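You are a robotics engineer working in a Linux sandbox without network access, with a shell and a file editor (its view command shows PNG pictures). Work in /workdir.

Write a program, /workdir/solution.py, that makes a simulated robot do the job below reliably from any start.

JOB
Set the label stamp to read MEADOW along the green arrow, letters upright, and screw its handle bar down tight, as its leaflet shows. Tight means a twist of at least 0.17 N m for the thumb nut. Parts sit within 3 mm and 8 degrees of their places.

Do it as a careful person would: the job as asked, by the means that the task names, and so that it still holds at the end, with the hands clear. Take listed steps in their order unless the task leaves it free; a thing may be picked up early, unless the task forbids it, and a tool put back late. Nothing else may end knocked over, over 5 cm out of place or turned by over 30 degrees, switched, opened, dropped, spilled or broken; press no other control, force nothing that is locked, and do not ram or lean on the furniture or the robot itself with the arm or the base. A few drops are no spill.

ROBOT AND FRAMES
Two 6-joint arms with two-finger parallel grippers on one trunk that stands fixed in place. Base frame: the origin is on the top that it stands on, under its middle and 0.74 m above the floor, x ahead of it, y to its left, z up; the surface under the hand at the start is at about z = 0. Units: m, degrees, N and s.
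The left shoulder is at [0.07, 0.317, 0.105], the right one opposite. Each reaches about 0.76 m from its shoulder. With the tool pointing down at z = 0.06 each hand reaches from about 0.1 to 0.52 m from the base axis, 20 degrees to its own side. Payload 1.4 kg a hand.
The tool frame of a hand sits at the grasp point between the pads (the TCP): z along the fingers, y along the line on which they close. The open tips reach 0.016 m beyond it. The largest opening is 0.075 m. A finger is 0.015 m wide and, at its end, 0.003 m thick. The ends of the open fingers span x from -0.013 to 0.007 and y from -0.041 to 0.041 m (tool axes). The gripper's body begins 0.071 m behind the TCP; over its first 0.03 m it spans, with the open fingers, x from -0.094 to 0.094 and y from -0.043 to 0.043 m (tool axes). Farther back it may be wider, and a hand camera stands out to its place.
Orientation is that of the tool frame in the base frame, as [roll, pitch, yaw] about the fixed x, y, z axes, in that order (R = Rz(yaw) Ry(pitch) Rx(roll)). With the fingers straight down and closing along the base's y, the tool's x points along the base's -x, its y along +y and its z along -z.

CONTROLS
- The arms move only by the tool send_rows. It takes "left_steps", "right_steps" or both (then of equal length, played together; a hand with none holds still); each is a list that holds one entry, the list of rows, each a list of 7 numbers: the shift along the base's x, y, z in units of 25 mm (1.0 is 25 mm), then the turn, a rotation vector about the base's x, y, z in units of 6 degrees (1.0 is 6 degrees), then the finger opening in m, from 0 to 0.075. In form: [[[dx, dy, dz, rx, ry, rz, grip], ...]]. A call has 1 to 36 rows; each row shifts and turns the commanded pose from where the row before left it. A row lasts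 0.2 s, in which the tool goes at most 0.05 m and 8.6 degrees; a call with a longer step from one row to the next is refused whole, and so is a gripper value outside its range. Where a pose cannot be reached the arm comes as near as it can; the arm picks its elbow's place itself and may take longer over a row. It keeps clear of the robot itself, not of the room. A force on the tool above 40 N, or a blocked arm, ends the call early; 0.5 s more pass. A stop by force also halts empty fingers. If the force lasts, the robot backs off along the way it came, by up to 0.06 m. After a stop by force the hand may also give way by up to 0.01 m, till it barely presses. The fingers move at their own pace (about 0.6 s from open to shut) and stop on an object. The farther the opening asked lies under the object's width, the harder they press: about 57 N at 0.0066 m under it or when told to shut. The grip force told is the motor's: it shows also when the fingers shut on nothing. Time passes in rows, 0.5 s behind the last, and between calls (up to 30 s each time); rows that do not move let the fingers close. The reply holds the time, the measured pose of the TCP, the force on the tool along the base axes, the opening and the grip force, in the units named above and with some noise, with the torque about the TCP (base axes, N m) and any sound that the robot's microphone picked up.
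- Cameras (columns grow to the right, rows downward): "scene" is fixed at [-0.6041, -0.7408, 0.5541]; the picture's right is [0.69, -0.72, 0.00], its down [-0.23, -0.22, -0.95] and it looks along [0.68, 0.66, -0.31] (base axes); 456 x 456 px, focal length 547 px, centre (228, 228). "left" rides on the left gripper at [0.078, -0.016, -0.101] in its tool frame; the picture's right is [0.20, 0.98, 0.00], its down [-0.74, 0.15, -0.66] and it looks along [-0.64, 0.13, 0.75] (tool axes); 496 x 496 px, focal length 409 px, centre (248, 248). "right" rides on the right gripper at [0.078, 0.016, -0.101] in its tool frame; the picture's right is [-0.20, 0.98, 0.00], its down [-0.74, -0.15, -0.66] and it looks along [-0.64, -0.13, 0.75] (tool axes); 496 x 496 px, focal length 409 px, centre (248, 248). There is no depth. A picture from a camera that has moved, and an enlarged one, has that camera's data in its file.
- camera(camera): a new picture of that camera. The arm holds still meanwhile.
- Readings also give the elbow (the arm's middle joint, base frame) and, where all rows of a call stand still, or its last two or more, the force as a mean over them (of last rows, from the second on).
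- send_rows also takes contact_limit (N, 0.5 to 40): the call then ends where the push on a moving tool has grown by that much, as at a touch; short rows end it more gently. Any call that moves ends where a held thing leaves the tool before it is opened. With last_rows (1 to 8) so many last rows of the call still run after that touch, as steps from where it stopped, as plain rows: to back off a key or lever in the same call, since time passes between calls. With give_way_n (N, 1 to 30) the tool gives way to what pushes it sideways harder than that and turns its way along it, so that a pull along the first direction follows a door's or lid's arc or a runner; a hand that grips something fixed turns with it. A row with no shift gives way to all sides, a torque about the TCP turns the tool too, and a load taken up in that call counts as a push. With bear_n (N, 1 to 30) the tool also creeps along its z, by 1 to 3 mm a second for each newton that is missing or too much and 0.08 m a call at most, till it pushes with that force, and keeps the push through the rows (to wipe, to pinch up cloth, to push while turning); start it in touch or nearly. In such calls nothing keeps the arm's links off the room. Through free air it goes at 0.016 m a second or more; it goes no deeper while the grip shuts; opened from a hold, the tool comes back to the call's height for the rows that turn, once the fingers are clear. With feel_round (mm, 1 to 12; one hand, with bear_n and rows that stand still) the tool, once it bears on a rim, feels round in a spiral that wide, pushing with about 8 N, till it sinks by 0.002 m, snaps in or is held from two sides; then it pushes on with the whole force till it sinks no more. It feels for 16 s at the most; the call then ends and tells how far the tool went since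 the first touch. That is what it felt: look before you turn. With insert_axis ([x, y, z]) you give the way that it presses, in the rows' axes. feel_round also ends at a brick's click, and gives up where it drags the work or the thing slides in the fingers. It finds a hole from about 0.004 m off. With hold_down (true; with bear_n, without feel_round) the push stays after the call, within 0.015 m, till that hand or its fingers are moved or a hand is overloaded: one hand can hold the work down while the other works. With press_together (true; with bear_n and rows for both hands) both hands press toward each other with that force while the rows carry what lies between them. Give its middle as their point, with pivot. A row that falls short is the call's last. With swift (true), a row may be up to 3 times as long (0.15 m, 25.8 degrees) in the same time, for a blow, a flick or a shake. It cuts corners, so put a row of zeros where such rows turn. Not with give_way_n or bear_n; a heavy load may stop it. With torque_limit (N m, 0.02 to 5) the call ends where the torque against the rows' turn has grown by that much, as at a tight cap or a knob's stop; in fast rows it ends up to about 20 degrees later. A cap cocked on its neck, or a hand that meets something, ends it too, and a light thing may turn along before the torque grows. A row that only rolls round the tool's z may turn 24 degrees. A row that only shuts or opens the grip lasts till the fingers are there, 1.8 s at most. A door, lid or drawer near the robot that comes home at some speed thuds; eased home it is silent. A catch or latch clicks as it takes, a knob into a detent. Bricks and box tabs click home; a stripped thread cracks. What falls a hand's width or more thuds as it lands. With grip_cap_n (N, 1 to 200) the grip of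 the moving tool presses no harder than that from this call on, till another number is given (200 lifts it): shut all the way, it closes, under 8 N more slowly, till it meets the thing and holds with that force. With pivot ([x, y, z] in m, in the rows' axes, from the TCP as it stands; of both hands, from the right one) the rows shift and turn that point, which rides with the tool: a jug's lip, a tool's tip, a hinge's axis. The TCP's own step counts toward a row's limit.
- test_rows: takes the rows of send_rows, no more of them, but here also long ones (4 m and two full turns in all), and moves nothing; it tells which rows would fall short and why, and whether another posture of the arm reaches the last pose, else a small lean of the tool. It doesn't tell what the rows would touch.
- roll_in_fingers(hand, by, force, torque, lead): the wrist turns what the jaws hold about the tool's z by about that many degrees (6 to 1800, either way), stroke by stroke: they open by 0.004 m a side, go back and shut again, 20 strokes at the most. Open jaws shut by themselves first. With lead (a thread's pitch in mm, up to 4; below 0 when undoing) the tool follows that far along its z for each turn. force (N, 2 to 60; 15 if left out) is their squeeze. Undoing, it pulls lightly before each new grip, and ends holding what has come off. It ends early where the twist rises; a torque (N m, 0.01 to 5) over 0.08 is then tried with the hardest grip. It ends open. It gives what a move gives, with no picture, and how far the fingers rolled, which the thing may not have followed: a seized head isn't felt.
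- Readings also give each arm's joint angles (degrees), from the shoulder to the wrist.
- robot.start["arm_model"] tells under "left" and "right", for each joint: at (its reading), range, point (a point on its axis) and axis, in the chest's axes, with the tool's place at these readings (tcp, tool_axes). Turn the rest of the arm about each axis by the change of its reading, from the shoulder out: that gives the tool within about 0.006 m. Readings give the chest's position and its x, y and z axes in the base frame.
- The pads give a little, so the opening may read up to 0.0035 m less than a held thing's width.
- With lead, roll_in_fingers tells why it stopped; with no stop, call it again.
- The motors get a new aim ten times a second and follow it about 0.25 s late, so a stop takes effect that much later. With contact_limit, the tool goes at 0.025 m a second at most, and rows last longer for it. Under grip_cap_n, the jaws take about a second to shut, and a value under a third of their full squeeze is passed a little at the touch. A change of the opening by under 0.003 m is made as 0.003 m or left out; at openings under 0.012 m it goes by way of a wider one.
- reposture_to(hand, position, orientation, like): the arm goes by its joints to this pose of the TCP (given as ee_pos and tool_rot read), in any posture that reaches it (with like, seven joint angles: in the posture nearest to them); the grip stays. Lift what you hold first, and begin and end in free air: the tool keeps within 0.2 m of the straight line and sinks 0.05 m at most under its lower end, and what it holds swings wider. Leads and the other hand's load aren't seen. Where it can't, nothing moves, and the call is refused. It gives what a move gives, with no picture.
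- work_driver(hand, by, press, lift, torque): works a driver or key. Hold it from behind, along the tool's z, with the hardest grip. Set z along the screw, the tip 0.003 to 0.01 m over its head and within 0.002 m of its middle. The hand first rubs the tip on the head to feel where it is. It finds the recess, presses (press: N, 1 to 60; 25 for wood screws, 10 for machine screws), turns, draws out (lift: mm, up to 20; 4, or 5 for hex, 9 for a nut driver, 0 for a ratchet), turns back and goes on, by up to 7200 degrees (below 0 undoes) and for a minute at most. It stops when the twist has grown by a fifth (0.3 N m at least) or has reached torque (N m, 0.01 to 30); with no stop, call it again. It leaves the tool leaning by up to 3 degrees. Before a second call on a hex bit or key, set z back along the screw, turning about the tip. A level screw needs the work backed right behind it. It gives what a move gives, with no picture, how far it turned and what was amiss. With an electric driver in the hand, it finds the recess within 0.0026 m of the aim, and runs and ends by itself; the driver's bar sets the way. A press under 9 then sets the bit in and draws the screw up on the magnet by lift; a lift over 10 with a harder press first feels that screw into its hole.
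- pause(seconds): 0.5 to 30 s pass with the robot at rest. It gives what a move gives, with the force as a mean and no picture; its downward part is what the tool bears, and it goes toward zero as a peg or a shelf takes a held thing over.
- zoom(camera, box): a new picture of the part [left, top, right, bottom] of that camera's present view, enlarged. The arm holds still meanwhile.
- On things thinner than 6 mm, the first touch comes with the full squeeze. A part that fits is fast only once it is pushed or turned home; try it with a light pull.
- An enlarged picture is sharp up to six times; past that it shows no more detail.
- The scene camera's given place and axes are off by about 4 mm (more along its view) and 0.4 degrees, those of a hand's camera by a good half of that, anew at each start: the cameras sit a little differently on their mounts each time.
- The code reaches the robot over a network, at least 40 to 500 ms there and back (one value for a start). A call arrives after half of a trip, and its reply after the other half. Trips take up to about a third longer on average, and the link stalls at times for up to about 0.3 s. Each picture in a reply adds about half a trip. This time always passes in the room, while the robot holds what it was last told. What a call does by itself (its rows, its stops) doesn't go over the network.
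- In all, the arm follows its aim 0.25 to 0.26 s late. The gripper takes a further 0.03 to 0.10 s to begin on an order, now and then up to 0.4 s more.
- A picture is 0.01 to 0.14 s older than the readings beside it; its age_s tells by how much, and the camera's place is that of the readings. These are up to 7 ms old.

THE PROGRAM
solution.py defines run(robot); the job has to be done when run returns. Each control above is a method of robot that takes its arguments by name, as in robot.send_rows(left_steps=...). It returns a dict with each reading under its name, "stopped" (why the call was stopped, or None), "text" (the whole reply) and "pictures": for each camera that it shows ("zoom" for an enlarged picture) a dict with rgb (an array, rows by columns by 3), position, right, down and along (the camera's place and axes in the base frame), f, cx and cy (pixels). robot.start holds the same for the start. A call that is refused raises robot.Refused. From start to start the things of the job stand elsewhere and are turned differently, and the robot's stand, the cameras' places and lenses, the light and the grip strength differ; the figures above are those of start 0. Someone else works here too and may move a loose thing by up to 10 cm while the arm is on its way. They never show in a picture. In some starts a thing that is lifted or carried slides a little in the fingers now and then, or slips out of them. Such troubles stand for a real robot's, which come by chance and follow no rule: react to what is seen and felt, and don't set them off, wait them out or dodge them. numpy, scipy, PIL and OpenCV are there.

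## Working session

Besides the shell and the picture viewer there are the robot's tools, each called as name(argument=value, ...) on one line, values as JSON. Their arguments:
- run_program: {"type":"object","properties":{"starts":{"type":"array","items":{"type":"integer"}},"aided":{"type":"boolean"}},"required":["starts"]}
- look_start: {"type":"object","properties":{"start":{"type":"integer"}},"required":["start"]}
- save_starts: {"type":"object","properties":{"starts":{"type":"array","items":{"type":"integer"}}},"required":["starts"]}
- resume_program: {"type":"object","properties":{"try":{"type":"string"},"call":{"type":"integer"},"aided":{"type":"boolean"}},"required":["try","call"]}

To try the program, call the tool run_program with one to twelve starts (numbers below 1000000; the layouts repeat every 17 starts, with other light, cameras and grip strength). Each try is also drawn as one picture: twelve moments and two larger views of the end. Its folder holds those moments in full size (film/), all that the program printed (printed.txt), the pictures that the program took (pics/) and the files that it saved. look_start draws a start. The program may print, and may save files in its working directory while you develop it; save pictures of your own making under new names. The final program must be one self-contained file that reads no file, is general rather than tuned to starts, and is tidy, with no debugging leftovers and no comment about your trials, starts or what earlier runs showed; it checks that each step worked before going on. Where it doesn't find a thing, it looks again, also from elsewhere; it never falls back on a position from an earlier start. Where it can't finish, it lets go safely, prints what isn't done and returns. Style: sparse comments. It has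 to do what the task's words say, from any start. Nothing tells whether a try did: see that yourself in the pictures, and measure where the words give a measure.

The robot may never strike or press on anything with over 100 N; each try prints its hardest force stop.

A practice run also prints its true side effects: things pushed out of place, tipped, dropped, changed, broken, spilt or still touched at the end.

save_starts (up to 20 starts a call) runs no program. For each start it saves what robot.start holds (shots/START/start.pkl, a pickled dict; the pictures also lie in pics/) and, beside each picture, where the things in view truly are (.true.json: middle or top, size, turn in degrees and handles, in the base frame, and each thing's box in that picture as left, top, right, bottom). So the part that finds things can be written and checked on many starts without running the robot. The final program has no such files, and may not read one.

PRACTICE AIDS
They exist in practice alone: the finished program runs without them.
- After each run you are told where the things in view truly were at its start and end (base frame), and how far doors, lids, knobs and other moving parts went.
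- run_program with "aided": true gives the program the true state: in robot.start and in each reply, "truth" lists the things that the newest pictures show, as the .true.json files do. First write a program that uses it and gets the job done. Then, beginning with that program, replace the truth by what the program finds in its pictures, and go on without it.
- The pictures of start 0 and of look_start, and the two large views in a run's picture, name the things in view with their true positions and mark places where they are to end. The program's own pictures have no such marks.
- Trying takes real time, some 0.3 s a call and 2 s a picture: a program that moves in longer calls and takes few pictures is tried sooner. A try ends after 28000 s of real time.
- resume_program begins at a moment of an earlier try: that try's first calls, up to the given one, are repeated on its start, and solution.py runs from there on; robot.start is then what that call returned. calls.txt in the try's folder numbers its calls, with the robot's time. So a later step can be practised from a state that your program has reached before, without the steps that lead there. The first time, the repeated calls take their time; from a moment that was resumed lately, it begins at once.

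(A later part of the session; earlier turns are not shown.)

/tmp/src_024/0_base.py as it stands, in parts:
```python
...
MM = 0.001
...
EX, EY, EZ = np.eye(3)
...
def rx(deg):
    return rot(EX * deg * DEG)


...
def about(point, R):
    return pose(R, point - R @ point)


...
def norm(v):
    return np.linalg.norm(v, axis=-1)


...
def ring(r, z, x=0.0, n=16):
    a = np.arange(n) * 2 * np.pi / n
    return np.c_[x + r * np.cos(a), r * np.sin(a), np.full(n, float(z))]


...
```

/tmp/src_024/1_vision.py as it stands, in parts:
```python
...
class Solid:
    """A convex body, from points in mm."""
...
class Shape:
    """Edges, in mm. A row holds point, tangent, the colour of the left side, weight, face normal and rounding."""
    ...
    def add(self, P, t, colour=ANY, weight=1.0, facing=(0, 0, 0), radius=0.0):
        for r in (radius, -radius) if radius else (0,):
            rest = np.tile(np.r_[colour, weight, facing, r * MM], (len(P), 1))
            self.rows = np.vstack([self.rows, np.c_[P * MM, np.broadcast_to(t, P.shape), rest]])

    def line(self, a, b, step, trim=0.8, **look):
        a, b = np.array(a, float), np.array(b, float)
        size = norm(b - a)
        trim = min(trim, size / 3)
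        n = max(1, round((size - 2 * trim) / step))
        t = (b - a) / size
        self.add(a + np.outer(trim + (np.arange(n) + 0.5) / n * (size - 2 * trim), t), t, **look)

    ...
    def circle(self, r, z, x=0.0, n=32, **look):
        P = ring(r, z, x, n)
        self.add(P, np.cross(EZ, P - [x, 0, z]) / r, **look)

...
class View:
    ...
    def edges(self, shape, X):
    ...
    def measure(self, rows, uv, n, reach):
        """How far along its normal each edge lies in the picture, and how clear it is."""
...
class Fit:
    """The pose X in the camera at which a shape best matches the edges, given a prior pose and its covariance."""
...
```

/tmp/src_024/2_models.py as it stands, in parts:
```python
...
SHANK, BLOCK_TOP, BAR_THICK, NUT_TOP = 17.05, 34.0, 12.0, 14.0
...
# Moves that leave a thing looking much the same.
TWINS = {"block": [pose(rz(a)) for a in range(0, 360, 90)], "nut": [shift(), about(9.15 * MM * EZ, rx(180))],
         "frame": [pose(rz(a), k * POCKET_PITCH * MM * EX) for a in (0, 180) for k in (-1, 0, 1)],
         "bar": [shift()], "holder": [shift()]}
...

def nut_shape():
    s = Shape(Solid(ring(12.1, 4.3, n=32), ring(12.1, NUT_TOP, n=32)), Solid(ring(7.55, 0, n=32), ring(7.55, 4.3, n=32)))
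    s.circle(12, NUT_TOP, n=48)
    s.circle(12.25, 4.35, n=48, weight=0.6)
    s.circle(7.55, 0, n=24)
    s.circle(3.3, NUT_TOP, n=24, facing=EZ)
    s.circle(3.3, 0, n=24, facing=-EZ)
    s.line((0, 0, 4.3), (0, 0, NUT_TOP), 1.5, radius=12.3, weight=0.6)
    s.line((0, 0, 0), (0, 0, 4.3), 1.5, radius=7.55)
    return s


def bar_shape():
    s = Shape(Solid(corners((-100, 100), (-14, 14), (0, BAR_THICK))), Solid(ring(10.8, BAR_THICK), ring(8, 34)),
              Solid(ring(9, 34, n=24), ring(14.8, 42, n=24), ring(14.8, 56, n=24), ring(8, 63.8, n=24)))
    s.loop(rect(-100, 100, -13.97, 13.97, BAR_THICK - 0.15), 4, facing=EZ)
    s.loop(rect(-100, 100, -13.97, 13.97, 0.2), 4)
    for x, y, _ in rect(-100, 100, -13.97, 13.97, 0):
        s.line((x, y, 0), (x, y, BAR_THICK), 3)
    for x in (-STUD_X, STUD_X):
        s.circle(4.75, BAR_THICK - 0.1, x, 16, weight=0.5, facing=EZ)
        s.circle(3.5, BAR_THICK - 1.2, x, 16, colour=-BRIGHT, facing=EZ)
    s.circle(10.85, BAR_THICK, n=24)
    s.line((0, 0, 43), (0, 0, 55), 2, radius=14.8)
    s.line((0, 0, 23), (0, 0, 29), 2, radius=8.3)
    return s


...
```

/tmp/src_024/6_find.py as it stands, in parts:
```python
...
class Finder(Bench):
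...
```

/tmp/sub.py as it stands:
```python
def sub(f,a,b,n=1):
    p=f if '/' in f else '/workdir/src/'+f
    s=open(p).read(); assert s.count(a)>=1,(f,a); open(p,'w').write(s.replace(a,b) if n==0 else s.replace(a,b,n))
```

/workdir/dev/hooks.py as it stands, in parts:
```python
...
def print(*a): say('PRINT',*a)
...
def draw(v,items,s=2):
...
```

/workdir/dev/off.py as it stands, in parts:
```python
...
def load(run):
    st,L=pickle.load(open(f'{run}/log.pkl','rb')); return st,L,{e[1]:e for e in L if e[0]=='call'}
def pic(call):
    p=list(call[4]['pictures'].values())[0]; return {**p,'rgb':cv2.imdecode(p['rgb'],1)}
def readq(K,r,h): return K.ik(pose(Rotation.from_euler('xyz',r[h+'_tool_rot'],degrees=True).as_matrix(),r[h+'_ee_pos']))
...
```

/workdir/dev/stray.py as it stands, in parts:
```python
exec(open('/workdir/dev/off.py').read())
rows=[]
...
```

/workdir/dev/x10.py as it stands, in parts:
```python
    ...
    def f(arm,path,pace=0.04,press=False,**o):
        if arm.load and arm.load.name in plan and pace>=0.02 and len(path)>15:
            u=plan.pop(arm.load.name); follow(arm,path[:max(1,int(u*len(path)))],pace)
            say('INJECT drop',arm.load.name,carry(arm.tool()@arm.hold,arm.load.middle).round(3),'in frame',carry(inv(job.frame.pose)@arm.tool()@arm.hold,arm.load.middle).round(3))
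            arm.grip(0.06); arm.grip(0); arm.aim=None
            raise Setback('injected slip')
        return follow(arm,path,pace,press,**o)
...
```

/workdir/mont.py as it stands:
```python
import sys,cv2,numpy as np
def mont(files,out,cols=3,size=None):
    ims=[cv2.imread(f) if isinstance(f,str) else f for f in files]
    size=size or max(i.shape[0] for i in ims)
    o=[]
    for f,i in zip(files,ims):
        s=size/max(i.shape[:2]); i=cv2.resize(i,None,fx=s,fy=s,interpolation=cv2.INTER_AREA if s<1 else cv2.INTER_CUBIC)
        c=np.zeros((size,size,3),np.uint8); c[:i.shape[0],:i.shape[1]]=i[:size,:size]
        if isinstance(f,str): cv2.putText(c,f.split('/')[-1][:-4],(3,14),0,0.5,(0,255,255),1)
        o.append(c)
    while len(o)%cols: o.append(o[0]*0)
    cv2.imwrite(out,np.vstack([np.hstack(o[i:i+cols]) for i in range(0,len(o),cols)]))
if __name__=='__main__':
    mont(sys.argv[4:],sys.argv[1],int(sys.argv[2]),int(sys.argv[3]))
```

```bash
cd /workdir && export OMP_NUM_THREADS=1 OPENBLAS_NUM_THREADS=1; (timeout 560 python3 dev/t_mc.py nut 1 50 > /tmp/o1.txt &  timeout 560 python3 dev/t_mc.py bar 2 50 > /tmp/o2.txt; wait); cat /tmp/o1.txt /tmp/o2.txt; python3 mont.py m1.png 3 240 /tmp/mc_block*
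```

```text
FAIL 0 layout 8 thumb nut 2 [ 0.3   -0.283] [ 0.  0. -1.] step 1 r 0.24
FAIL 1 layout 14 thumb nut 1 [ 0.47  -0.296] [ 0.  0. -1.] step 1 r 0.41
FAIL 3 layout 9 thumb nut 1 [0.255 0.111] [ 0.  0. -1.] step 1 r 0.27
FAIL 4 layout 12 thumb nut 2 [ 0.227 -0.444] [ 0.  0. -1.] step 1 r 0.22
FAIL 5 layout 6 thumb nut 2 [ 0.372 -0.329] [ 0.  0. -1.] step 1 r 0.31
FAIL 7 layout 13 thumb nut 1 [ 0.119 -0.016] [ 0.  0. -1.] step 1 r 0.29
FAIL 8 layout 1 thumb nut 1 [ 0.312 -0.165] [ 0.  0. -1.] step 1 r 0.29
FAIL 9 layout 9 thumb nut 2 [ 0.194 -0.248] [ 0.  0. -1.] step 1 r 0.14
FAIL 10 layout 14 thumb nut 2 [ 0.585 -0.304] [ 0.  0. -1.] step 1 r 0.53
FAIL 11 layout 12 thumb nut 2 [ 0.342 -0.447] [ 0.  0. -1.] step 1 r 0.32
FAIL 13 layout 8 thumb nut 2 [ 0.305 -0.365] [ 0.  0. -1.] step 1 r 0.25
FAIL 18 layout 15 thumb nut 2 [ 0.433 -0.538] [ 0.  0. -1.] step 1 r 0.44
FAIL 19 layout 14 thumb nut 1 [ 0.507 -0.274] [ 0.  0. -1.] step 1 r 0.45
FAIL 20 layout 15 thumb nut 1 [ 0.415 -0.244] [ 0.  0. -1.] step 1 r 0.36
FAIL 21 layout 2 thumb nut 1 [ 0.191 -0.201] [ 0.  0. -1.] step 1 r 0.16
FAIL 23 layout 1 thumb nut 1 [ 0.346 -0.203] [ 0.  0. -1.] step 1 r 0.3
FAIL 24 layout 12 thumb nut 2 [ 0.258 -0.472] [ 0.  0. -1.] step 1 r 0.26
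FAIL 28 layout 10 thumb nut 1 [ 0.415 -0.106] [ 0.  0. -1.] step 1 r 0.4
FAIL 32 layout 15 thumb nut 1 [ 0.456 -0.243] [ 0.  0. -1.] step 1 r 0.4
FAIL 34 layout 13 thumb nut 2 [ 0.248 -0.409] [ 0.  0. -1.] step 1 r 0.22
FAIL 35 layout 13 thumb nut 1 [0.203 0.087] [ 0.  0. -1.] step 1 r 0.26
FAIL 36 layout 5 thumb nut 1 [ 0.188 -0.216] [ 0.  0. -1.] step 1 r 0.15
FAIL 37 layout 9 thumb nut 2 [ 0.146 -0.297] [ 0.  0. -1.] step 1 r 0.09
FAIL 40 layout 4 thumb nut 2 [ 0.218 -0.059] [ 0.  0. -1.] step 1 r 0.29
FAIL 45 layout 1 thumb nut 1 [ 0.297 -0.036] [ 0.  0. -1.] step 1 r 0.35
FAIL 48 layout 11 thumb nut 1 [ 0.418 -0.06 ] [ 0.  0. -1.] step 1 r 0.43
nut 26 of 50 fail; steps [ 0 16  7  1] 1.6s each
FAIL 29 layout 3 handle bar [ 0.142 -0.237] [0. 1. 0.] step 1 r 0.1
bar 1 of 50 fail; steps [ 0 24 14 11] 1.2s each
```

View /workdir/m1.png

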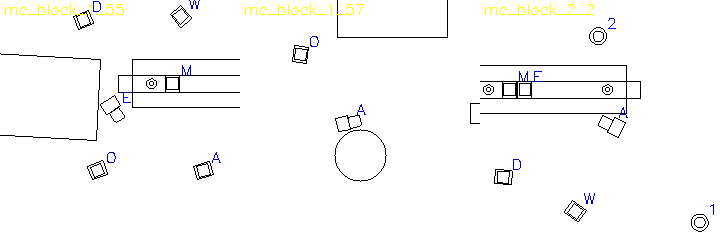

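```bash
cd /workdir && grep -n "nut" runs/024_start72/trace.txt | grep -v PRINT | awk -F'[][ ]' '$2>=500 && $2<=640' | cut -c1-150 | head -70; ls runs/024_start72/pics | awk -F_ '$1>=520' | head -5
```

```text
390:[501 707s] INJECT drop thumb nut 1 [ 0.31 -0.16  0.12] in frame [ 0.07 -0.04  0.09]
395:[504 713s] SETBACK the thumb nut 1 slipped out
396:[507 717s] STEP set_nut thumb nut 1
399:[513 721s] see r thumb nut 2 FAIL 0.88 n50 [ -25.2 -149.   -15.1  -15.4    4.    -0.5]
400:[513 721s] see r thumb nut 1 FAIL 0.88 n50 [ -0.5  -1.9 -15.  -15.4   4.   -0. ]
401:[513 721s] sightfail r thumb nut 1 0.50 n44
402:[513 721s] ADOPT thumb nut 1 False
405:[517 725s] see r thumb nut 2 ok 0.86 n94 [-1.1  0.7  0.9  0.2  0.   0.1]
406:[518 725s] noid thumb nut 1 0.72 n92
409:[522 729s] see r thumb nut 2 ok 0.92 n94 [-0.   0.2  0.1  0.1 -0.  -0.1]
410:[523 729s] see r thumb nut 2 FAIL 0.84 n112 [ -21.9 -142.7   11.4  179.7    0.     0. ]
411:[523 729s] see r thumb nut 1 ok 0.84 n112 [ 0.  -0.   2.6 -0.3 -0.   0. ]
412:[523 729s] ADOPT thumb nut 1 True [ 0.15 -0.17  0.01] [-0.  0. -1.] -10
413:[523 729s] SETBACK no grasp brings the thumb nut 1 to its place
416:[524 734s] STEP set_nut thumb nut 1
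418:[525 734s] see r thumb nut 2 ok 0.92 n94 [ 0.   0.2  0.1  0.1 -0.  -0. ]
419:[526 734s] see r thumb nut 2 FAIL 0.82 n112 [ -21.9 -142.7   11.3  179.6    0.     0.1]
420:[526 734s] see r thumb nut 1 ok 0.82 n112 [-0.  -0.   2.7 -0.4  0.1  0. ]
421:[526 734s] ADOPT thumb nut 1 True [ 0.15 -0.17  0.01] [-0.  0. -1.] -8
422:[526 734s] SETBACK no grasp brings the thumb nut 1 to its place
425:[527 738s] STEP set_nut thumb nut 1
427:[528 738s] see r thumb nut 2 ok 0.93 n94 [-0.  -0.  -0.1  0.1 -0.1 -0.1]
428:[529 738s] see r thumb nut 2 FAIL 0.81 n112 [ -21.8 -142.9   11.3 -179.9   -0.     0.2]
429:[529 738s] see r thumb nut 1 ok 0.81 n112 [ 0.   0.   2.7  0.2 -0.1 -0. ]
430:[529 738s] ADOPT thumb nut 1 True [ 0.15 -0.17  0.01] [ 0. -0. -1.] -9
431:[529 738s] SETBACK no grasp brings the thumb nut 1 to its place
434:[530 742s] STEP set_nut thumb nut 1
436:[531 742s] see r thumb nut 2 ok 0.93 n94 [ 0.1  0.1 -0.   0.  -0.  -0.2]
437:[532 742s] see r thumb nut 2 FAIL 0.84 n112 [ -21.9 -142.8   11.9  179.6   -0.    -0.2]
438:[532 742s] see r thumb nut 1 ok 0.84 n112 [ 0.  -0.   2.1 -0.3 -0.1  0. ]
439:[532 742s] ADOPT thumb nut 1 True [ 0.15 -0.17  0.01] [-0.  0. -1.] -9
440:[532 742s] SETBACK no grasp brings the thumb nut 1 to its place
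443:[533 747s] STEP set_nut thumb nut 1
445:[534 747s] see r thumb nut 2 ok 0.92 n94 [ 0.1  0.1  0.   0.1 -0.  -0. ]
446:[535 747s] see r thumb nut 2 FAIL 0.82 n94 [ -22.9 -142.7   -3.    -0.1   -0.5    0. ]
447:[535 747s] see r thumb nut 1 ok 0.82 n94 [ 0.1 -0.  -3.  -0.  -0.5  0. ]
448:[535 747s] ADOPT thumb nut 1 True [ 0.15 -0.17  0.01] [-0.  0.  1.] -9
451:[539 747s] PLAN thumb nut 1 right at [ 0.15 -0.17  0.01] up [-0.  0.  1.] head 36 lean 0 goal 1.2s
452:[543 753s] see r thumb nut 1 ok 0.73 n94 [-1.4 -1.6 -0.1  0.1 -0.1  1.7]
453:[545 756s] see r thumb nut 1 FAIL 0.71 n94 [-0.3 -1.  -0.4 -0.   0.1 11.9]
454:[545 756s] see r thumb nut 1 ok 0.71 n94 [-0.  -0.  -0.5 -0.   0.1  0. ]
455:[545 756s] ADOPT thumb nut 1 True [ 0.15 -0.17  0.01] [-0. -0.  1.] 3
456:[545 756s] SETBACK the thumb nut 1 has moved
459:[546 758s] STEP set_nut thumb nut 1
461:[549 758s] PLAN thumb nut 1 right at [ 0.15 -0.17  0.01] up [-0. -0.  1.] head 33 lean 0 goal 1.3s
462:[553 763s] see r thumb nut 1 ok 0.74 n93 [ 0.5 -0.1 -0.1  0.1 -0.1 -8.9]
463:[555 766s] sightfail r thumb nut 1 0.65 n93
464:[555 766s] SETBACK the thumb nut 1 is not where it was
467:[556 768s] STEP set_nut thumb nut 1
468:[558 768s] see r thumb nut 2 FAIL 0.84 n94 [ -23.3 -142.2   -2.1   -0.1    0.4   -0. ]
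469:[558 768s] see r thumb nut 1 ok 0.84 n94 [-0.  -0.  -2.1 -0.1  0.4 -0. ]
470:[558 768s] ADOPT thumb nut 1 True [ 0.15 -0.17  0.01] [-0. -0.  1.] -7
474:[563 768s] PLAN thumb nut 1 right at [ 0.15 -0.17  0.01] up [-0. -0.  1.] head 8 lean 0 goal 1.2s
475:[567 774s] see r thumb nut 1 ok 0.74 n94 [-1.  -1.1 -0.2 -0.  -0.1  8.6]
476:[569 777s] sightfail r thumb nut 1 0.67 n94
477:[569 777s] SETBACK the thumb nut 1 is not where it was
480:[570 779s] STEP set_nut thumb nut 1
481:[572 779s] see r thumb nut 2 FAIL 0.84 n94 [ -23.3 -141.5   -1.9    0.3    0.3    0. ]
482:[572 779s] see r thumb nut 1 ok 0.84 n94 [-0.   0.  -1.9  0.3  0.3  0. ]
483:[572 779s] ADOPT thumb nut 1 True [ 0.15 -0.16  0.01] [-0.  0.  1.] -7
487:[577 779s] PLAN thumb nut 1 right at [ 0.15 -0.16  0.01] up [-0.  0.  1.] head -7 lean 0 goal 1.4s
488:[581 785s] see r thumb nut 1 ok 0.72 n93 [-0.7 -1.3 -0.1  0.  -0.1 -7.7]
489:[583 788s] see r thumb nut 1 ok 0.78 n93 [-0.5  0.1 -0.2  0.   0.  -2.2]
495:[587 796s] SETBACK the thumb nut 1 slipped out
496:[590 800s] STEP set_nut thumb nut 1
498:[592 800s] see r thumb nut 2 FAIL 0.85 n93 [ -20.4 -135.9   -1.4    0.8    0.1    0. ]
499:[592 800s] see r thumb nut 1 ok 0.85 n93 [-0.   0.1 -1.3  0.8  0.1  0. ]
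500:[592 800s] ADOPT thumb nut 1 True [ 0.16 -0.16  0.01] [-0.  0.  1.] -6
503:[596 800s] PLAN thumb nut 1 right at [ 0.16 -0.16  0.01] up [-0.  0.  1.] head 84 lean 0 goal 1.2s
504:[600 808s] see r thumb nut 1 ok 0.72 n94 [ 0.3 -2.2 -0.1  0.1  0.  -0. ]
1000_right.json
1000_right.png
1001_zoom.json
1001_zoom.png
1005_right.json
```

```bash
cd /workdir && cat > /tmp/a.py <<'E'
exec(open('/workdir/dev/off.py').read())
st,L,C=load('runs/024_start72')
ims=[]
for n in (5,513,518,523,535,543,545,553):
    while 'pictures' not in C[n][4] or not C[n][4]['pictures']: n+=1
    p=pic(C[n]); im=p['rgb'][...,::-1].copy(); cv2.putText(im,str(n),(5,20),0,.7,(0,255,255)); ims.append(cv2.resize(im,(400,400)))
cv2.imwrite('m1.png',np.vstack([np.hstack(ims[:4]),np.hstack(ims[4:])]))
E
python3 /tmp/a.py
```

```text
(no output)
```

View /workdir/m1.png

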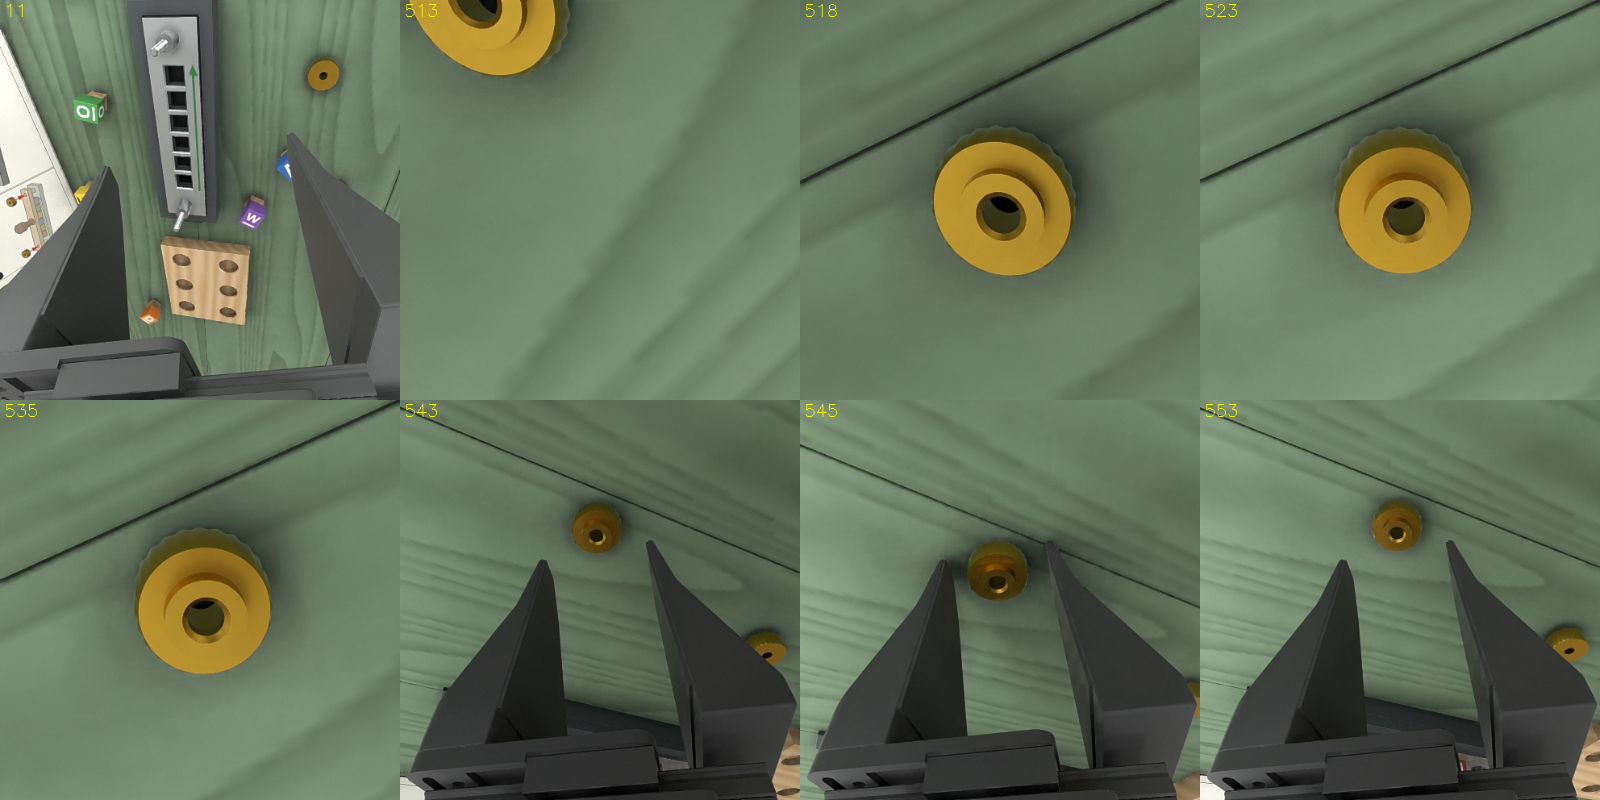

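```bash
cd /workdir && cat > /tmp/a.py <<'E'
exec(open('/workdir/dev/off.py').read())
st,L,C=load('runs/024_start72')
def shape2():
    s = Shape(Solid(ring(12.1, 4.3, n=32), ring(12.1, NUT_TOP, n=32)), Solid(ring(7.55, 0, n=32), ring(7.55, 4.3, n=32)))
    s.circle(12, NUT_TOP, n=48)
    s.circle(12.1, 4.35, n=48, weight=0.6)
    s.circle(7.55, 0, n=24, weight=.5)
    s.circle(7.6, 4.3, n=24,facing=-EZ)
    s.circle(3.3, NUT_TOP, n=24, facing=EZ)
    s.circle(4.1, 0, n=24, facing=-EZ)
    s.line((0, 0, 4.3), (0, 0, NUT_TOP), 1.5, radius=12.3, weight=0.6)
    s.line((0, 0, 0), (0, 0, 4.3), 1.5, radius=7.55)
    return s
ims=[]
E_={e[1]:e for e in L if e[0]=='learn' and e[3]=='thumb nut 1'}
LOOSE=Finder.LOOSE
for n in (523,535,558,592):
    v=View(pic(C[n])); X=E_[n][7]
    if X[2,2]<0: X=X@TWINS['nut'][1]
    for sh in (nut_shape(),shape2()):
        fs=[Fit([v],sh,X@t,X@t,LOOSE,(15,6,4,3,2,2)) for t in TWINS['nut']]
        print(n,[(round(f.share,2),round(f.count)) for f in fs])
    ims.append(draw(v,[(sh,fs[0].X)],2)[250:750,250:750]); ims.append(draw(v,[(sh,fs[1].X)],2)[250:750,250:750])
cv2.imwrite('m1.png',np.vstack([np.hstack(ims[0:8:2][:3]),np.hstack(ims[1:8:2][:3])]))
E
python3 /tmp/a.py
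```

```text
523 [(np.float64(0.81), 112), (np.float64(0.84), 94)]
523 [(np.float64(0.81), 115), (np.float64(0.83), 93)]
535 [(np.float64(0.81), 112), (np.float64(0.84), 94)]
535 [(np.float64(0.84), 115), (np.float64(0.85), 93)]
558 [(np.float64(0.67), 112), (np.float64(0.82), 93)]
558 [(np.float64(0.87), 114), (np.float64(0.82), 93)]
592 [(np.float64(0.76), 112), (np.float64(0.85), 94)]
592 [(np.float64(0.85), 112), (np.float64(0.86), 93)]
```

View /workdir/m1.png

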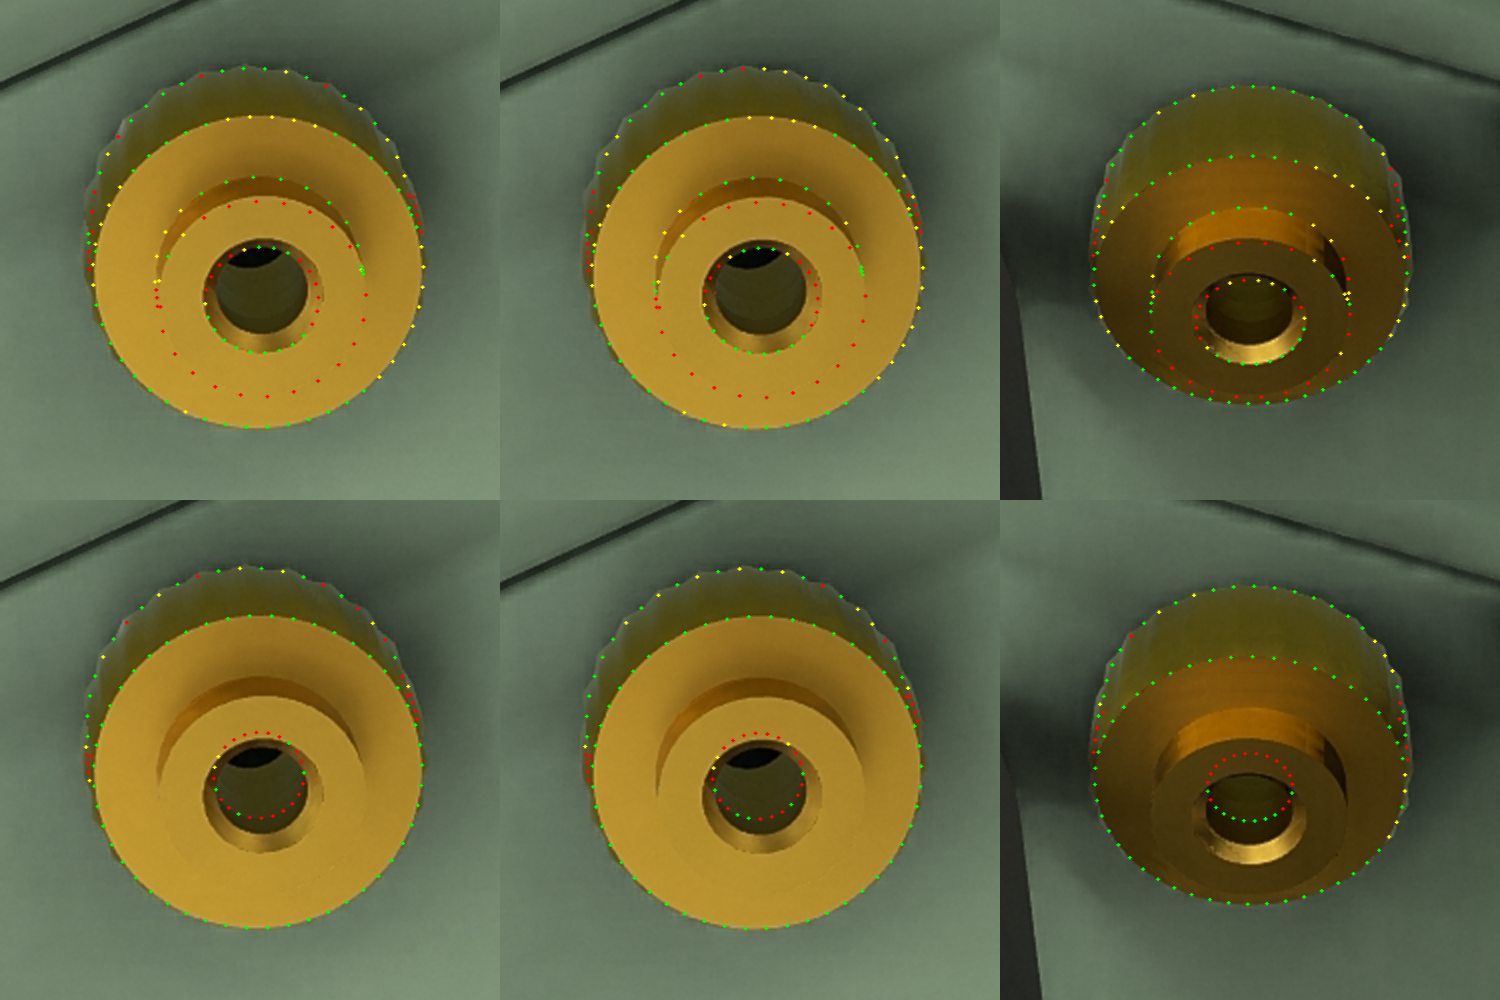

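```bash
cd /workdir && python3 - <<'E'
exec(open('/tmp/sub.py').read())
sub('1_vision.py','''            rest = np.tile(np.r_[colour, weight, facing, r * MM], (len(P), 1))
            self.rows = np.vstack([self.rows, np.c_[P * MM, np.broadcast_to(t, P.shape), rest]])
''','''            columns = [np.broadcast_to(v, (len(P), np.shape(np.atleast_1d(v))[-1]))
                       for v in (P * MM, t, colour, weight, facing, r * MM)]
            self.rows = np.vstack([self.rows, np.hstack(columns)])
''')
E
cat > /tmp/a.py <<'E'
exec(open('/workdir/dev/off.py').read())
st,L,C=load('runs/024_start72')
def shape2(h=4.0,rb=7.5,rc=4.3,rd=12.0,ri=3.3,zi=1.0):
    s = Shape(Solid(ring(12.1, h, n=32), ring(12.1, NUT_TOP, n=32)), Solid(ring(rb, 0, n=32), ring(rb, h, n=32)))
    s.circle(12, NUT_TOP, n=48)
    s.circle(rd, h, n=48, weight=0.6)
    s.circle(rb, 0, n=24, facing=ring(1,0,n=24))
    s.circle(rb, h, n=24,facing=-EZ)
    s.circle(3.3, NUT_TOP, n=24, facing=EZ)
    s.circle(rc, 0, n=24, facing=-EZ)
    s.line((0, 0, 4.3), (0, 0, NUT_TOP), 1.5, radius=12.3, weight=0.6)
    s.line((0, 0, 0), (0, 0, h), 1.5, radius=rb)
    return s
E_={e[1]:e for e in L if e[0]=='learn' and e[3]=='thumb nut 1'}
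LOOSE=Finder.LOOSE; D=[]
for n in (523,535,558,572,592):
    v=View(pic(C[n])); X=E_[n][7]
    if X[2,2]<0: X=X@TWINS['nut'][1]
    D.append((v,X))
def score(**k):
    sh=shape2(**k); fs=[Fit([v],sh,X,X,LOOSE,(15,6,4,3,2,2)) for v,X in D]
    r=[]
    for (v,_),f in zip(D,fs):
        rows,uv,n=v.edges(sh,f.X); d,s=v.measure(rows,uv,n,4); r.append(np.mean((s>.3)*np.exp(-d*d/2)))
    return np.mean(r),[round(f.share,2) for f in fs],sh,fs
p=dict(h=4.0,rb=7.5,rc=4.3,rd=12.0)
for it in range(2):
  for k in p:
    r=[(score(**{**p,k:p[k]+d})[0],p[k]+d) for d in (-.2,-.1,0,.1,.2)]; p[k]=max(r)[1]; print(k,np.round(r,3).T)
sc,sh_,sh,fs=score(**p); print(p,sh_)
cv2.imwrite('m1.png',np.hstack([draw(v,[(sh,f.X)],2)[250:750,250:750] for (v,_),f in zip(D,fs)][::2]))
E
python3 /tmp/a.py
```

```text
h [[0.8  0.81 0.81 0.81 0.79]
 [3.8  3.9  4.   4.1  4.2 ]]
rb [[0.76 0.8  0.81 0.78 0.74]
 [7.3  7.4  7.5  7.6  7.7 ]]
rc [[0.71 0.75 0.81 0.81 0.76]
 [4.1  4.2  4.3  4.4  4.5 ]]
rd [[ 0.77  0.8   0.81  0.8   0.76]
 [11.8  11.9  12.   12.1  12.2 ]]
h [[0.81 0.81 0.81 0.8  0.79]
 [3.8  3.9  4.   4.1  4.2 ]]
rb [[0.75 0.79 0.81 0.8  0.74]
 [7.3  7.4  7.5  7.6  7.7 ]]
rc [[0.75 0.81 0.81 0.76 0.71]
 [4.2  4.3  4.4  4.5  4.6 ]]
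rd [[ 0.77  0.8   0.81  0.8   0.76]
 [11.8  11.9  12.   12.1  12.2 ]]
{'h': 4.0, 'rb': 7.5, 'rc': 4.3999999999999995, 'rd': 12.0} [np.float64(0.9), np.float64(0.95), np.float64(0.91), np.float64(0.92), np.float64(0.89)]
```

View /workdir/m1.png

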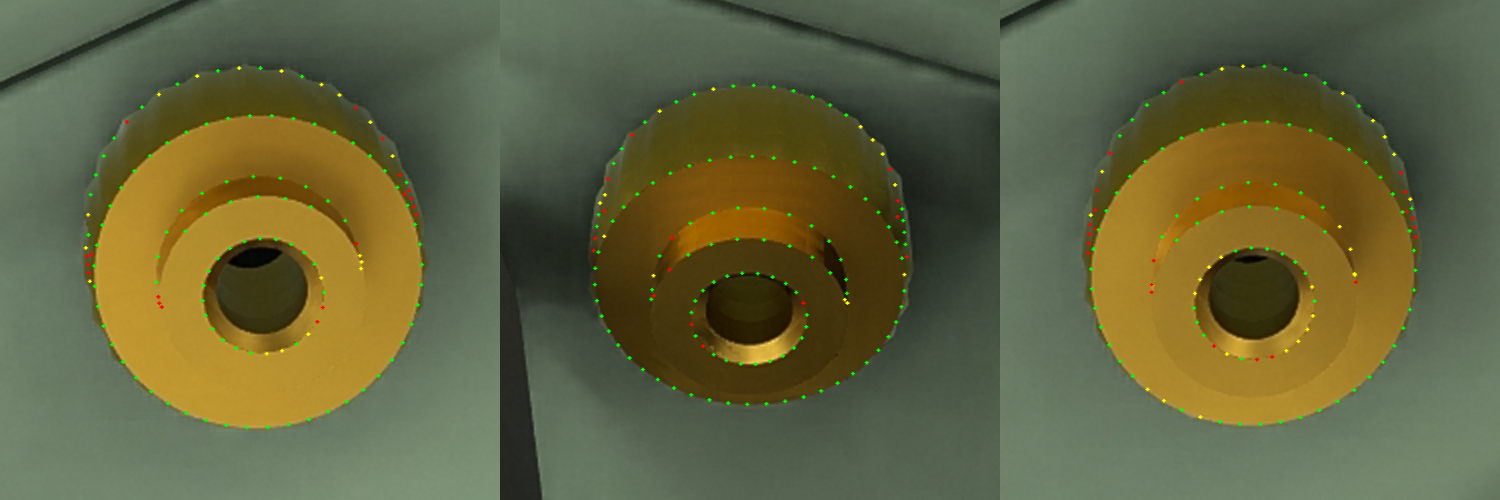

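```bash
cd /workdir && python3 - <<'E'
exec(open('/tmp/sub.py').read())
s=open('src/2_models.py').read()
a=s.index('def nut_shape'); b=s.index('def bar_shape')
s=s[:a]+'''def nut_shape():
    s = Shape(Solid(ring(12.1, 4.1, n=32), ring(12.1, NUT_TOP, n=32)), Solid(ring(7.5, 0, n=32), ring(7.5, 4.1, n=32)))
    s.circle(12, NUT_TOP, n=48)
    s.circle(3.3, NUT_TOP, n=24, facing=EZ)
    s.circle(12.1, 4.1, n=48, weight=0.6)
    s.circle(7.5, 4.0, n=24, facing=-EZ)
    s.circle(7.5, 0, n=24, facing=ring(1, 0, n=24))
    s.circle(4.35, 0, n=24, facing=-EZ)
    s.line((0, 0, 4.3), (0, 0, NUT_TOP), 1.5, radius=12.3, weight=0.6)
    s.line((0, 0, 0), (0, 0, 4.0), 1.5, radius=7.5)
    return s


'''+s[b:]
open('src/2_models.py','w').write(s)
sub('2_models.py','about(9.15 * MM * EZ, rx(180))','about(9 * MM * EZ, rx(180))')
E
cat > dev/t_nut.py <<'E'
exec(open('/workdir/dev/off.py').read())
new=nut_shape(); src=open('/tmp/src_024/2_models.py').read(); exec(src[src.index('def nut_shape'):src.index('def bar_shape')]); old=nut_shape()
R=[]
for run in sorted(glob.glob('runs/02[014]_*')):
    try: st,L,C=load(run)
    except Exception: continue
    k=0
    for i,e in enumerate(L):
        if e[0]=='learn' and 'nut' in e[3] and e[10] and C[e[1]][2]=='zoom' and e[12][2,3]<.012:
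            k+=1
            if k>5 and '72' not in run: continue
            v=View(pic(C[e[1]])); X=e[7]
            fs=[Fit([v],sh,X@t,X@t,Finder.LOOSE,(15,6,4,3,2,2)) for sh in (old,new) for t in TWINS['nut']]
            ang=np.degrees(np.arccos(abs(X[:3,2]@X[:3,3]/norm(X[:3,3]))))
            R.append([f.share for f in fs]+[fs[2].count,fs[3].count,ang,int(run.split('start')[1]),e[1],e[12][2,2]])
R=np.array(R); np.save('/tmp/nut.npy',R)
u=~((R[:,7]==72)&(R[:,8]>510))
print(len(R)); print('upright: old',np.percentile(R[u,0],[0,10,50]),'new',np.percentile(R[u,2],[0,10,50]),'twin',np.percentile(R[u,3],[50,90,100]))
print(R[u][np.argsort(R[u,2]-R[u,3])[:8]]); print(R[~u])
E
python3 dev/t_nut.py
```

```text
48
upright: old [0.   0.   0.96] new [0.   0.   0.96] twin [0.52 0.55 0.95]
[[  0.89   0.75   0.89   0.95  93.6  107.8   23.58  77.   824.     1.  ]
 [  0.     0.     0.     0.     0.     0.    32.88  37.    25.     1.  ]
 [  0.     0.     0.     0.     0.     0.    39.3   43.    13.     1.  ]
 [  0.     0.     0.     0.     0.     0.    21.72  41.     5.     1.  ]
 [  0.     0.     0.     0.     0.     0.    29.24  62.    13.     1.  ]
 [  0.     0.     0.     0.     0.     0.    37.37  59.    14.     1.  ]
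 [  0.     0.     0.     0.     0.     0.    18.06  57.    13.     1.  ]
 [  0.     0.     0.     0.     0.     0.    17.47  52.    13.     1.  ]]
[[  0.84   0.82   0.85   0.95  93.   107.8   20.34  72.   535.     1.  ]
 [  0.82   0.66   0.82   0.9   93.   109.8   33.76  72.   558.     1.  ]
 [  0.83   0.71   0.82   0.94  93.   108.8   33.52  72.   572.     1.  ]
 [  0.85   0.75   0.84   0.91  93.   107.8   23.9   72.   592.     1.  ]]
```

```bash
cd /workdir && grep "nut\|NUT\|tighten" runs/024_start77/trace.txt | grep -v "PRINT\|noid" | awk -F'[][ ]' '$2>=800' | cut -c1-150 | grep -v "see r\|see l" | head -60; cat > /tmp/a.py <<'E'
exec(open('/workdir/dev/off.py').read())
st,L,C=load('runs/024_start77')
Z=[n for n in C if C[n][2]=='zoom' and n>800]
ims=[]
for n in [Z[int(i)] for i in np.linspace(0,len(Z)-1,15)]:
    p=pic(C[n]); im=p['rgb'][...,::-1].copy(); cv2.putText(im,str(n),(5,20),0,.7,(0,255,255)); ims.append(cv2.resize(im,(300,300)))
cv2.imwrite('m1.png',np.vstack([np.hstack(ims[i:i+5]) for i in (0,5,10)]))
E
python3 /tmp/a.py
```

```text
[813 1323s] hold thumb nut 1 0.98 n63 w24.0 [-1.  -0.2 -0.7] [ 0.  -0.3  0. ]
[816 1328s] INJECT drop thumb nut 1 [ 0.32 -0.19  0.19] in frame [ 0.1  -0.03  0.16]
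[819 1334s] SETBACK the thumb nut 1 slipped out
[822 1338s] STEP set_nut thumb nut 1
[824 1338s] ADOPT thumb nut 1 True [ 0.27 -0.14  0.01] [ 0. -0.  1.] -7
[826 1338s] PLAN thumb nut 1 right at [ 0.27 -0.14  0.01] up [ 0. -0.  1.] head 113 lean 0 goal 0.8s
[832 1347s] ADOPT thumb nut 1 True [ 0.27 -0.14  0.01] [ 0. -0.  1.] 11
[832 1347s] SETBACK the thumb nut 1 has moved
[833 1349s] STEP set_nut thumb nut 1
[835 1349s] PLAN thumb nut 1 right at [ 0.27 -0.14  0.01] up [ 0. -0.  1.] head 116 lean 0 goal 0.8s
[841 1356s] ADOPT thumb nut 1 True [ 0.27 -0.14  0.01] [-0.  0.  1.] -8
[841 1356s] SETBACK the thumb nut 1 has moved
[842 1358s] STEP set_nut thumb nut 1
[844 1358s] PLAN thumb nut 1 right at [ 0.27 -0.14  0.01] up [-0.  0.  1.] head 127 lean 0 goal 0.7s
[850 1366s] SETBACK the thumb nut 1 has moved
[851 1368s] STEP set_nut thumb nut 1
[853 1368s] PLAN thumb nut 1 right at [ 0.27 -0.14  0.01] up [ 0. -0.  1.] head 150 lean 0 goal 0.7s
[868 1388s] hold thumb nut 1 0.77 n62 w23.8 [-1.6 -0.1  0.6] [ 1.   0.2 -0. ]
[872 1393s] SETBACK the thumb nut 1 slipped out
[875 1397s] STEP set_nut thumb nut 1
[877 1397s] ADOPT thumb nut 1 True [ 0.29 -0.13  0.01] [0. 0. 1.] -8
[882 1407s] PLAN thumb nut 1 left at [ 0.29 -0.13  0.01] up [0. 0. 1.] head -173 lean 0 goal 3.9s
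[899 1436s] hold thumb nut 1 0.96 n62 w23.5 [-0.7  0.1 -0.4] [ 1.2 -0.1  0. ]
[905 1451s] hold thumb nut 1 0.98 n62 w23.5 [ 0.2 -0.  -0.2] [0.2 0.1 0. ]
[908 1453s] hold thumb nut 1 0.98 n62 w23.5 [ 0. -0. -0.] [-0. -0. -0.]
[911 1457s] hold thumb nut 1 0.97 n62 w23.5 [ 0.   0.  -0.1] [-0.3  0.  -0. ]
[915 1461s] SITS thumb nut 1 True [ 0.2 -0.1 -0.2 -0.2  0.1  0. ]
[915 1461s] STEP screw thumb nut 1
[924 1479s] NUT [-84.9  -0.2  35.3]
[928 1483s] NUT [-84.8  -0.2  35.6]
[937 1513s] NUT [-84.8  -0.1  35.2]
[949 1548s] NUT [-84.7   0.   34.7]
[960 1578s] NUT [-84.6   0.1  34.3]
[970 1610s] NUT [-84.5   0.2  33.8]
[979 1639s] NUT [-84.5   0.2  33.2]
[989 1673s] NUT [-84.5   0.2  32.7]
[999 1701s] NUT [-84.4   0.3  32.2]
[1010 1734s] NUT [-84.3   0.3  31.6]
[1019 1764s] NUT [-84.3   0.3  31.1]
[1028 1795s] NUT [-84.3   0.3  30.6]
[1036 1814s] STEP screw thumb nut 1
[1041 1820s] NUT [-84.3   0.2  30.6]
[1045 1824s] NUT [-84.3   0.2  30.4]
[1053 1838s] NUT [-84.4  -0.   30. ]
[1070 1858s] tighten 0.41 turned 16.2 w 0.0238 [0.2, 0.21, 0.21, 0.26, 0.32, 0.33, 0.32, 0.36, 0.31, 0.37, 0.34, 0.43, 0.38]
[1073 1863s] STEP set_nut thumb nut 2
[1077 1863s] PLAN thumb nut 2 right at [ 0.23 -0.26  0.01] up [-0. -0.  1.] head 38 lean 0 goal 0.7s
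[1087 1877s] hold thumb nut 2 1.00 n62 w23.8 [ 0.4 -0.1 -0.4] [-0.   0.1 -0. ]
[1092 1884s] hold thumb nut 2 1.00 n62 w23.8 [ 0.1  0.  -0.1] [0.  0.1 0. ]
[1098 1890s] hold thumb nut 2 1.00 n62 w23.8 [ 0. -0. -0.] [ 0. -0. -0.]
[1107 1901s] hold thumb nut 2 1.00 n62 w23.8 [-0.  0.  0.] [-0. -0.  0.]
[1111 1905s] hold thumb nut 2 1.00 n62 w23.8 [ 0. -0.  0.] [ 0.  0. -0.]
[1114 1909s] hold thumb nut 2 0.98 n62 w23.5 [ 0.2  0.  -0.1] [-0.2  0.1 -0. ]
[1118 1913s] SITS thumb nut 2 True [-0.2  0.1  0.1 -0.4  0.1 -0. ]
[1118 1913s] STEP screw thumb nut 2
[1123 1917s] NUT [85.2 -0.1 35.6]
[1127 1920s] NUT [85.2 -0.1 35.8]
[1136 1950s] NUT [85.3  0.  35.5]
[1147 1983s] NUT [85.3  0.  34.9]
[1158 2018s] NUT [85.3  0.1 34.3]
```

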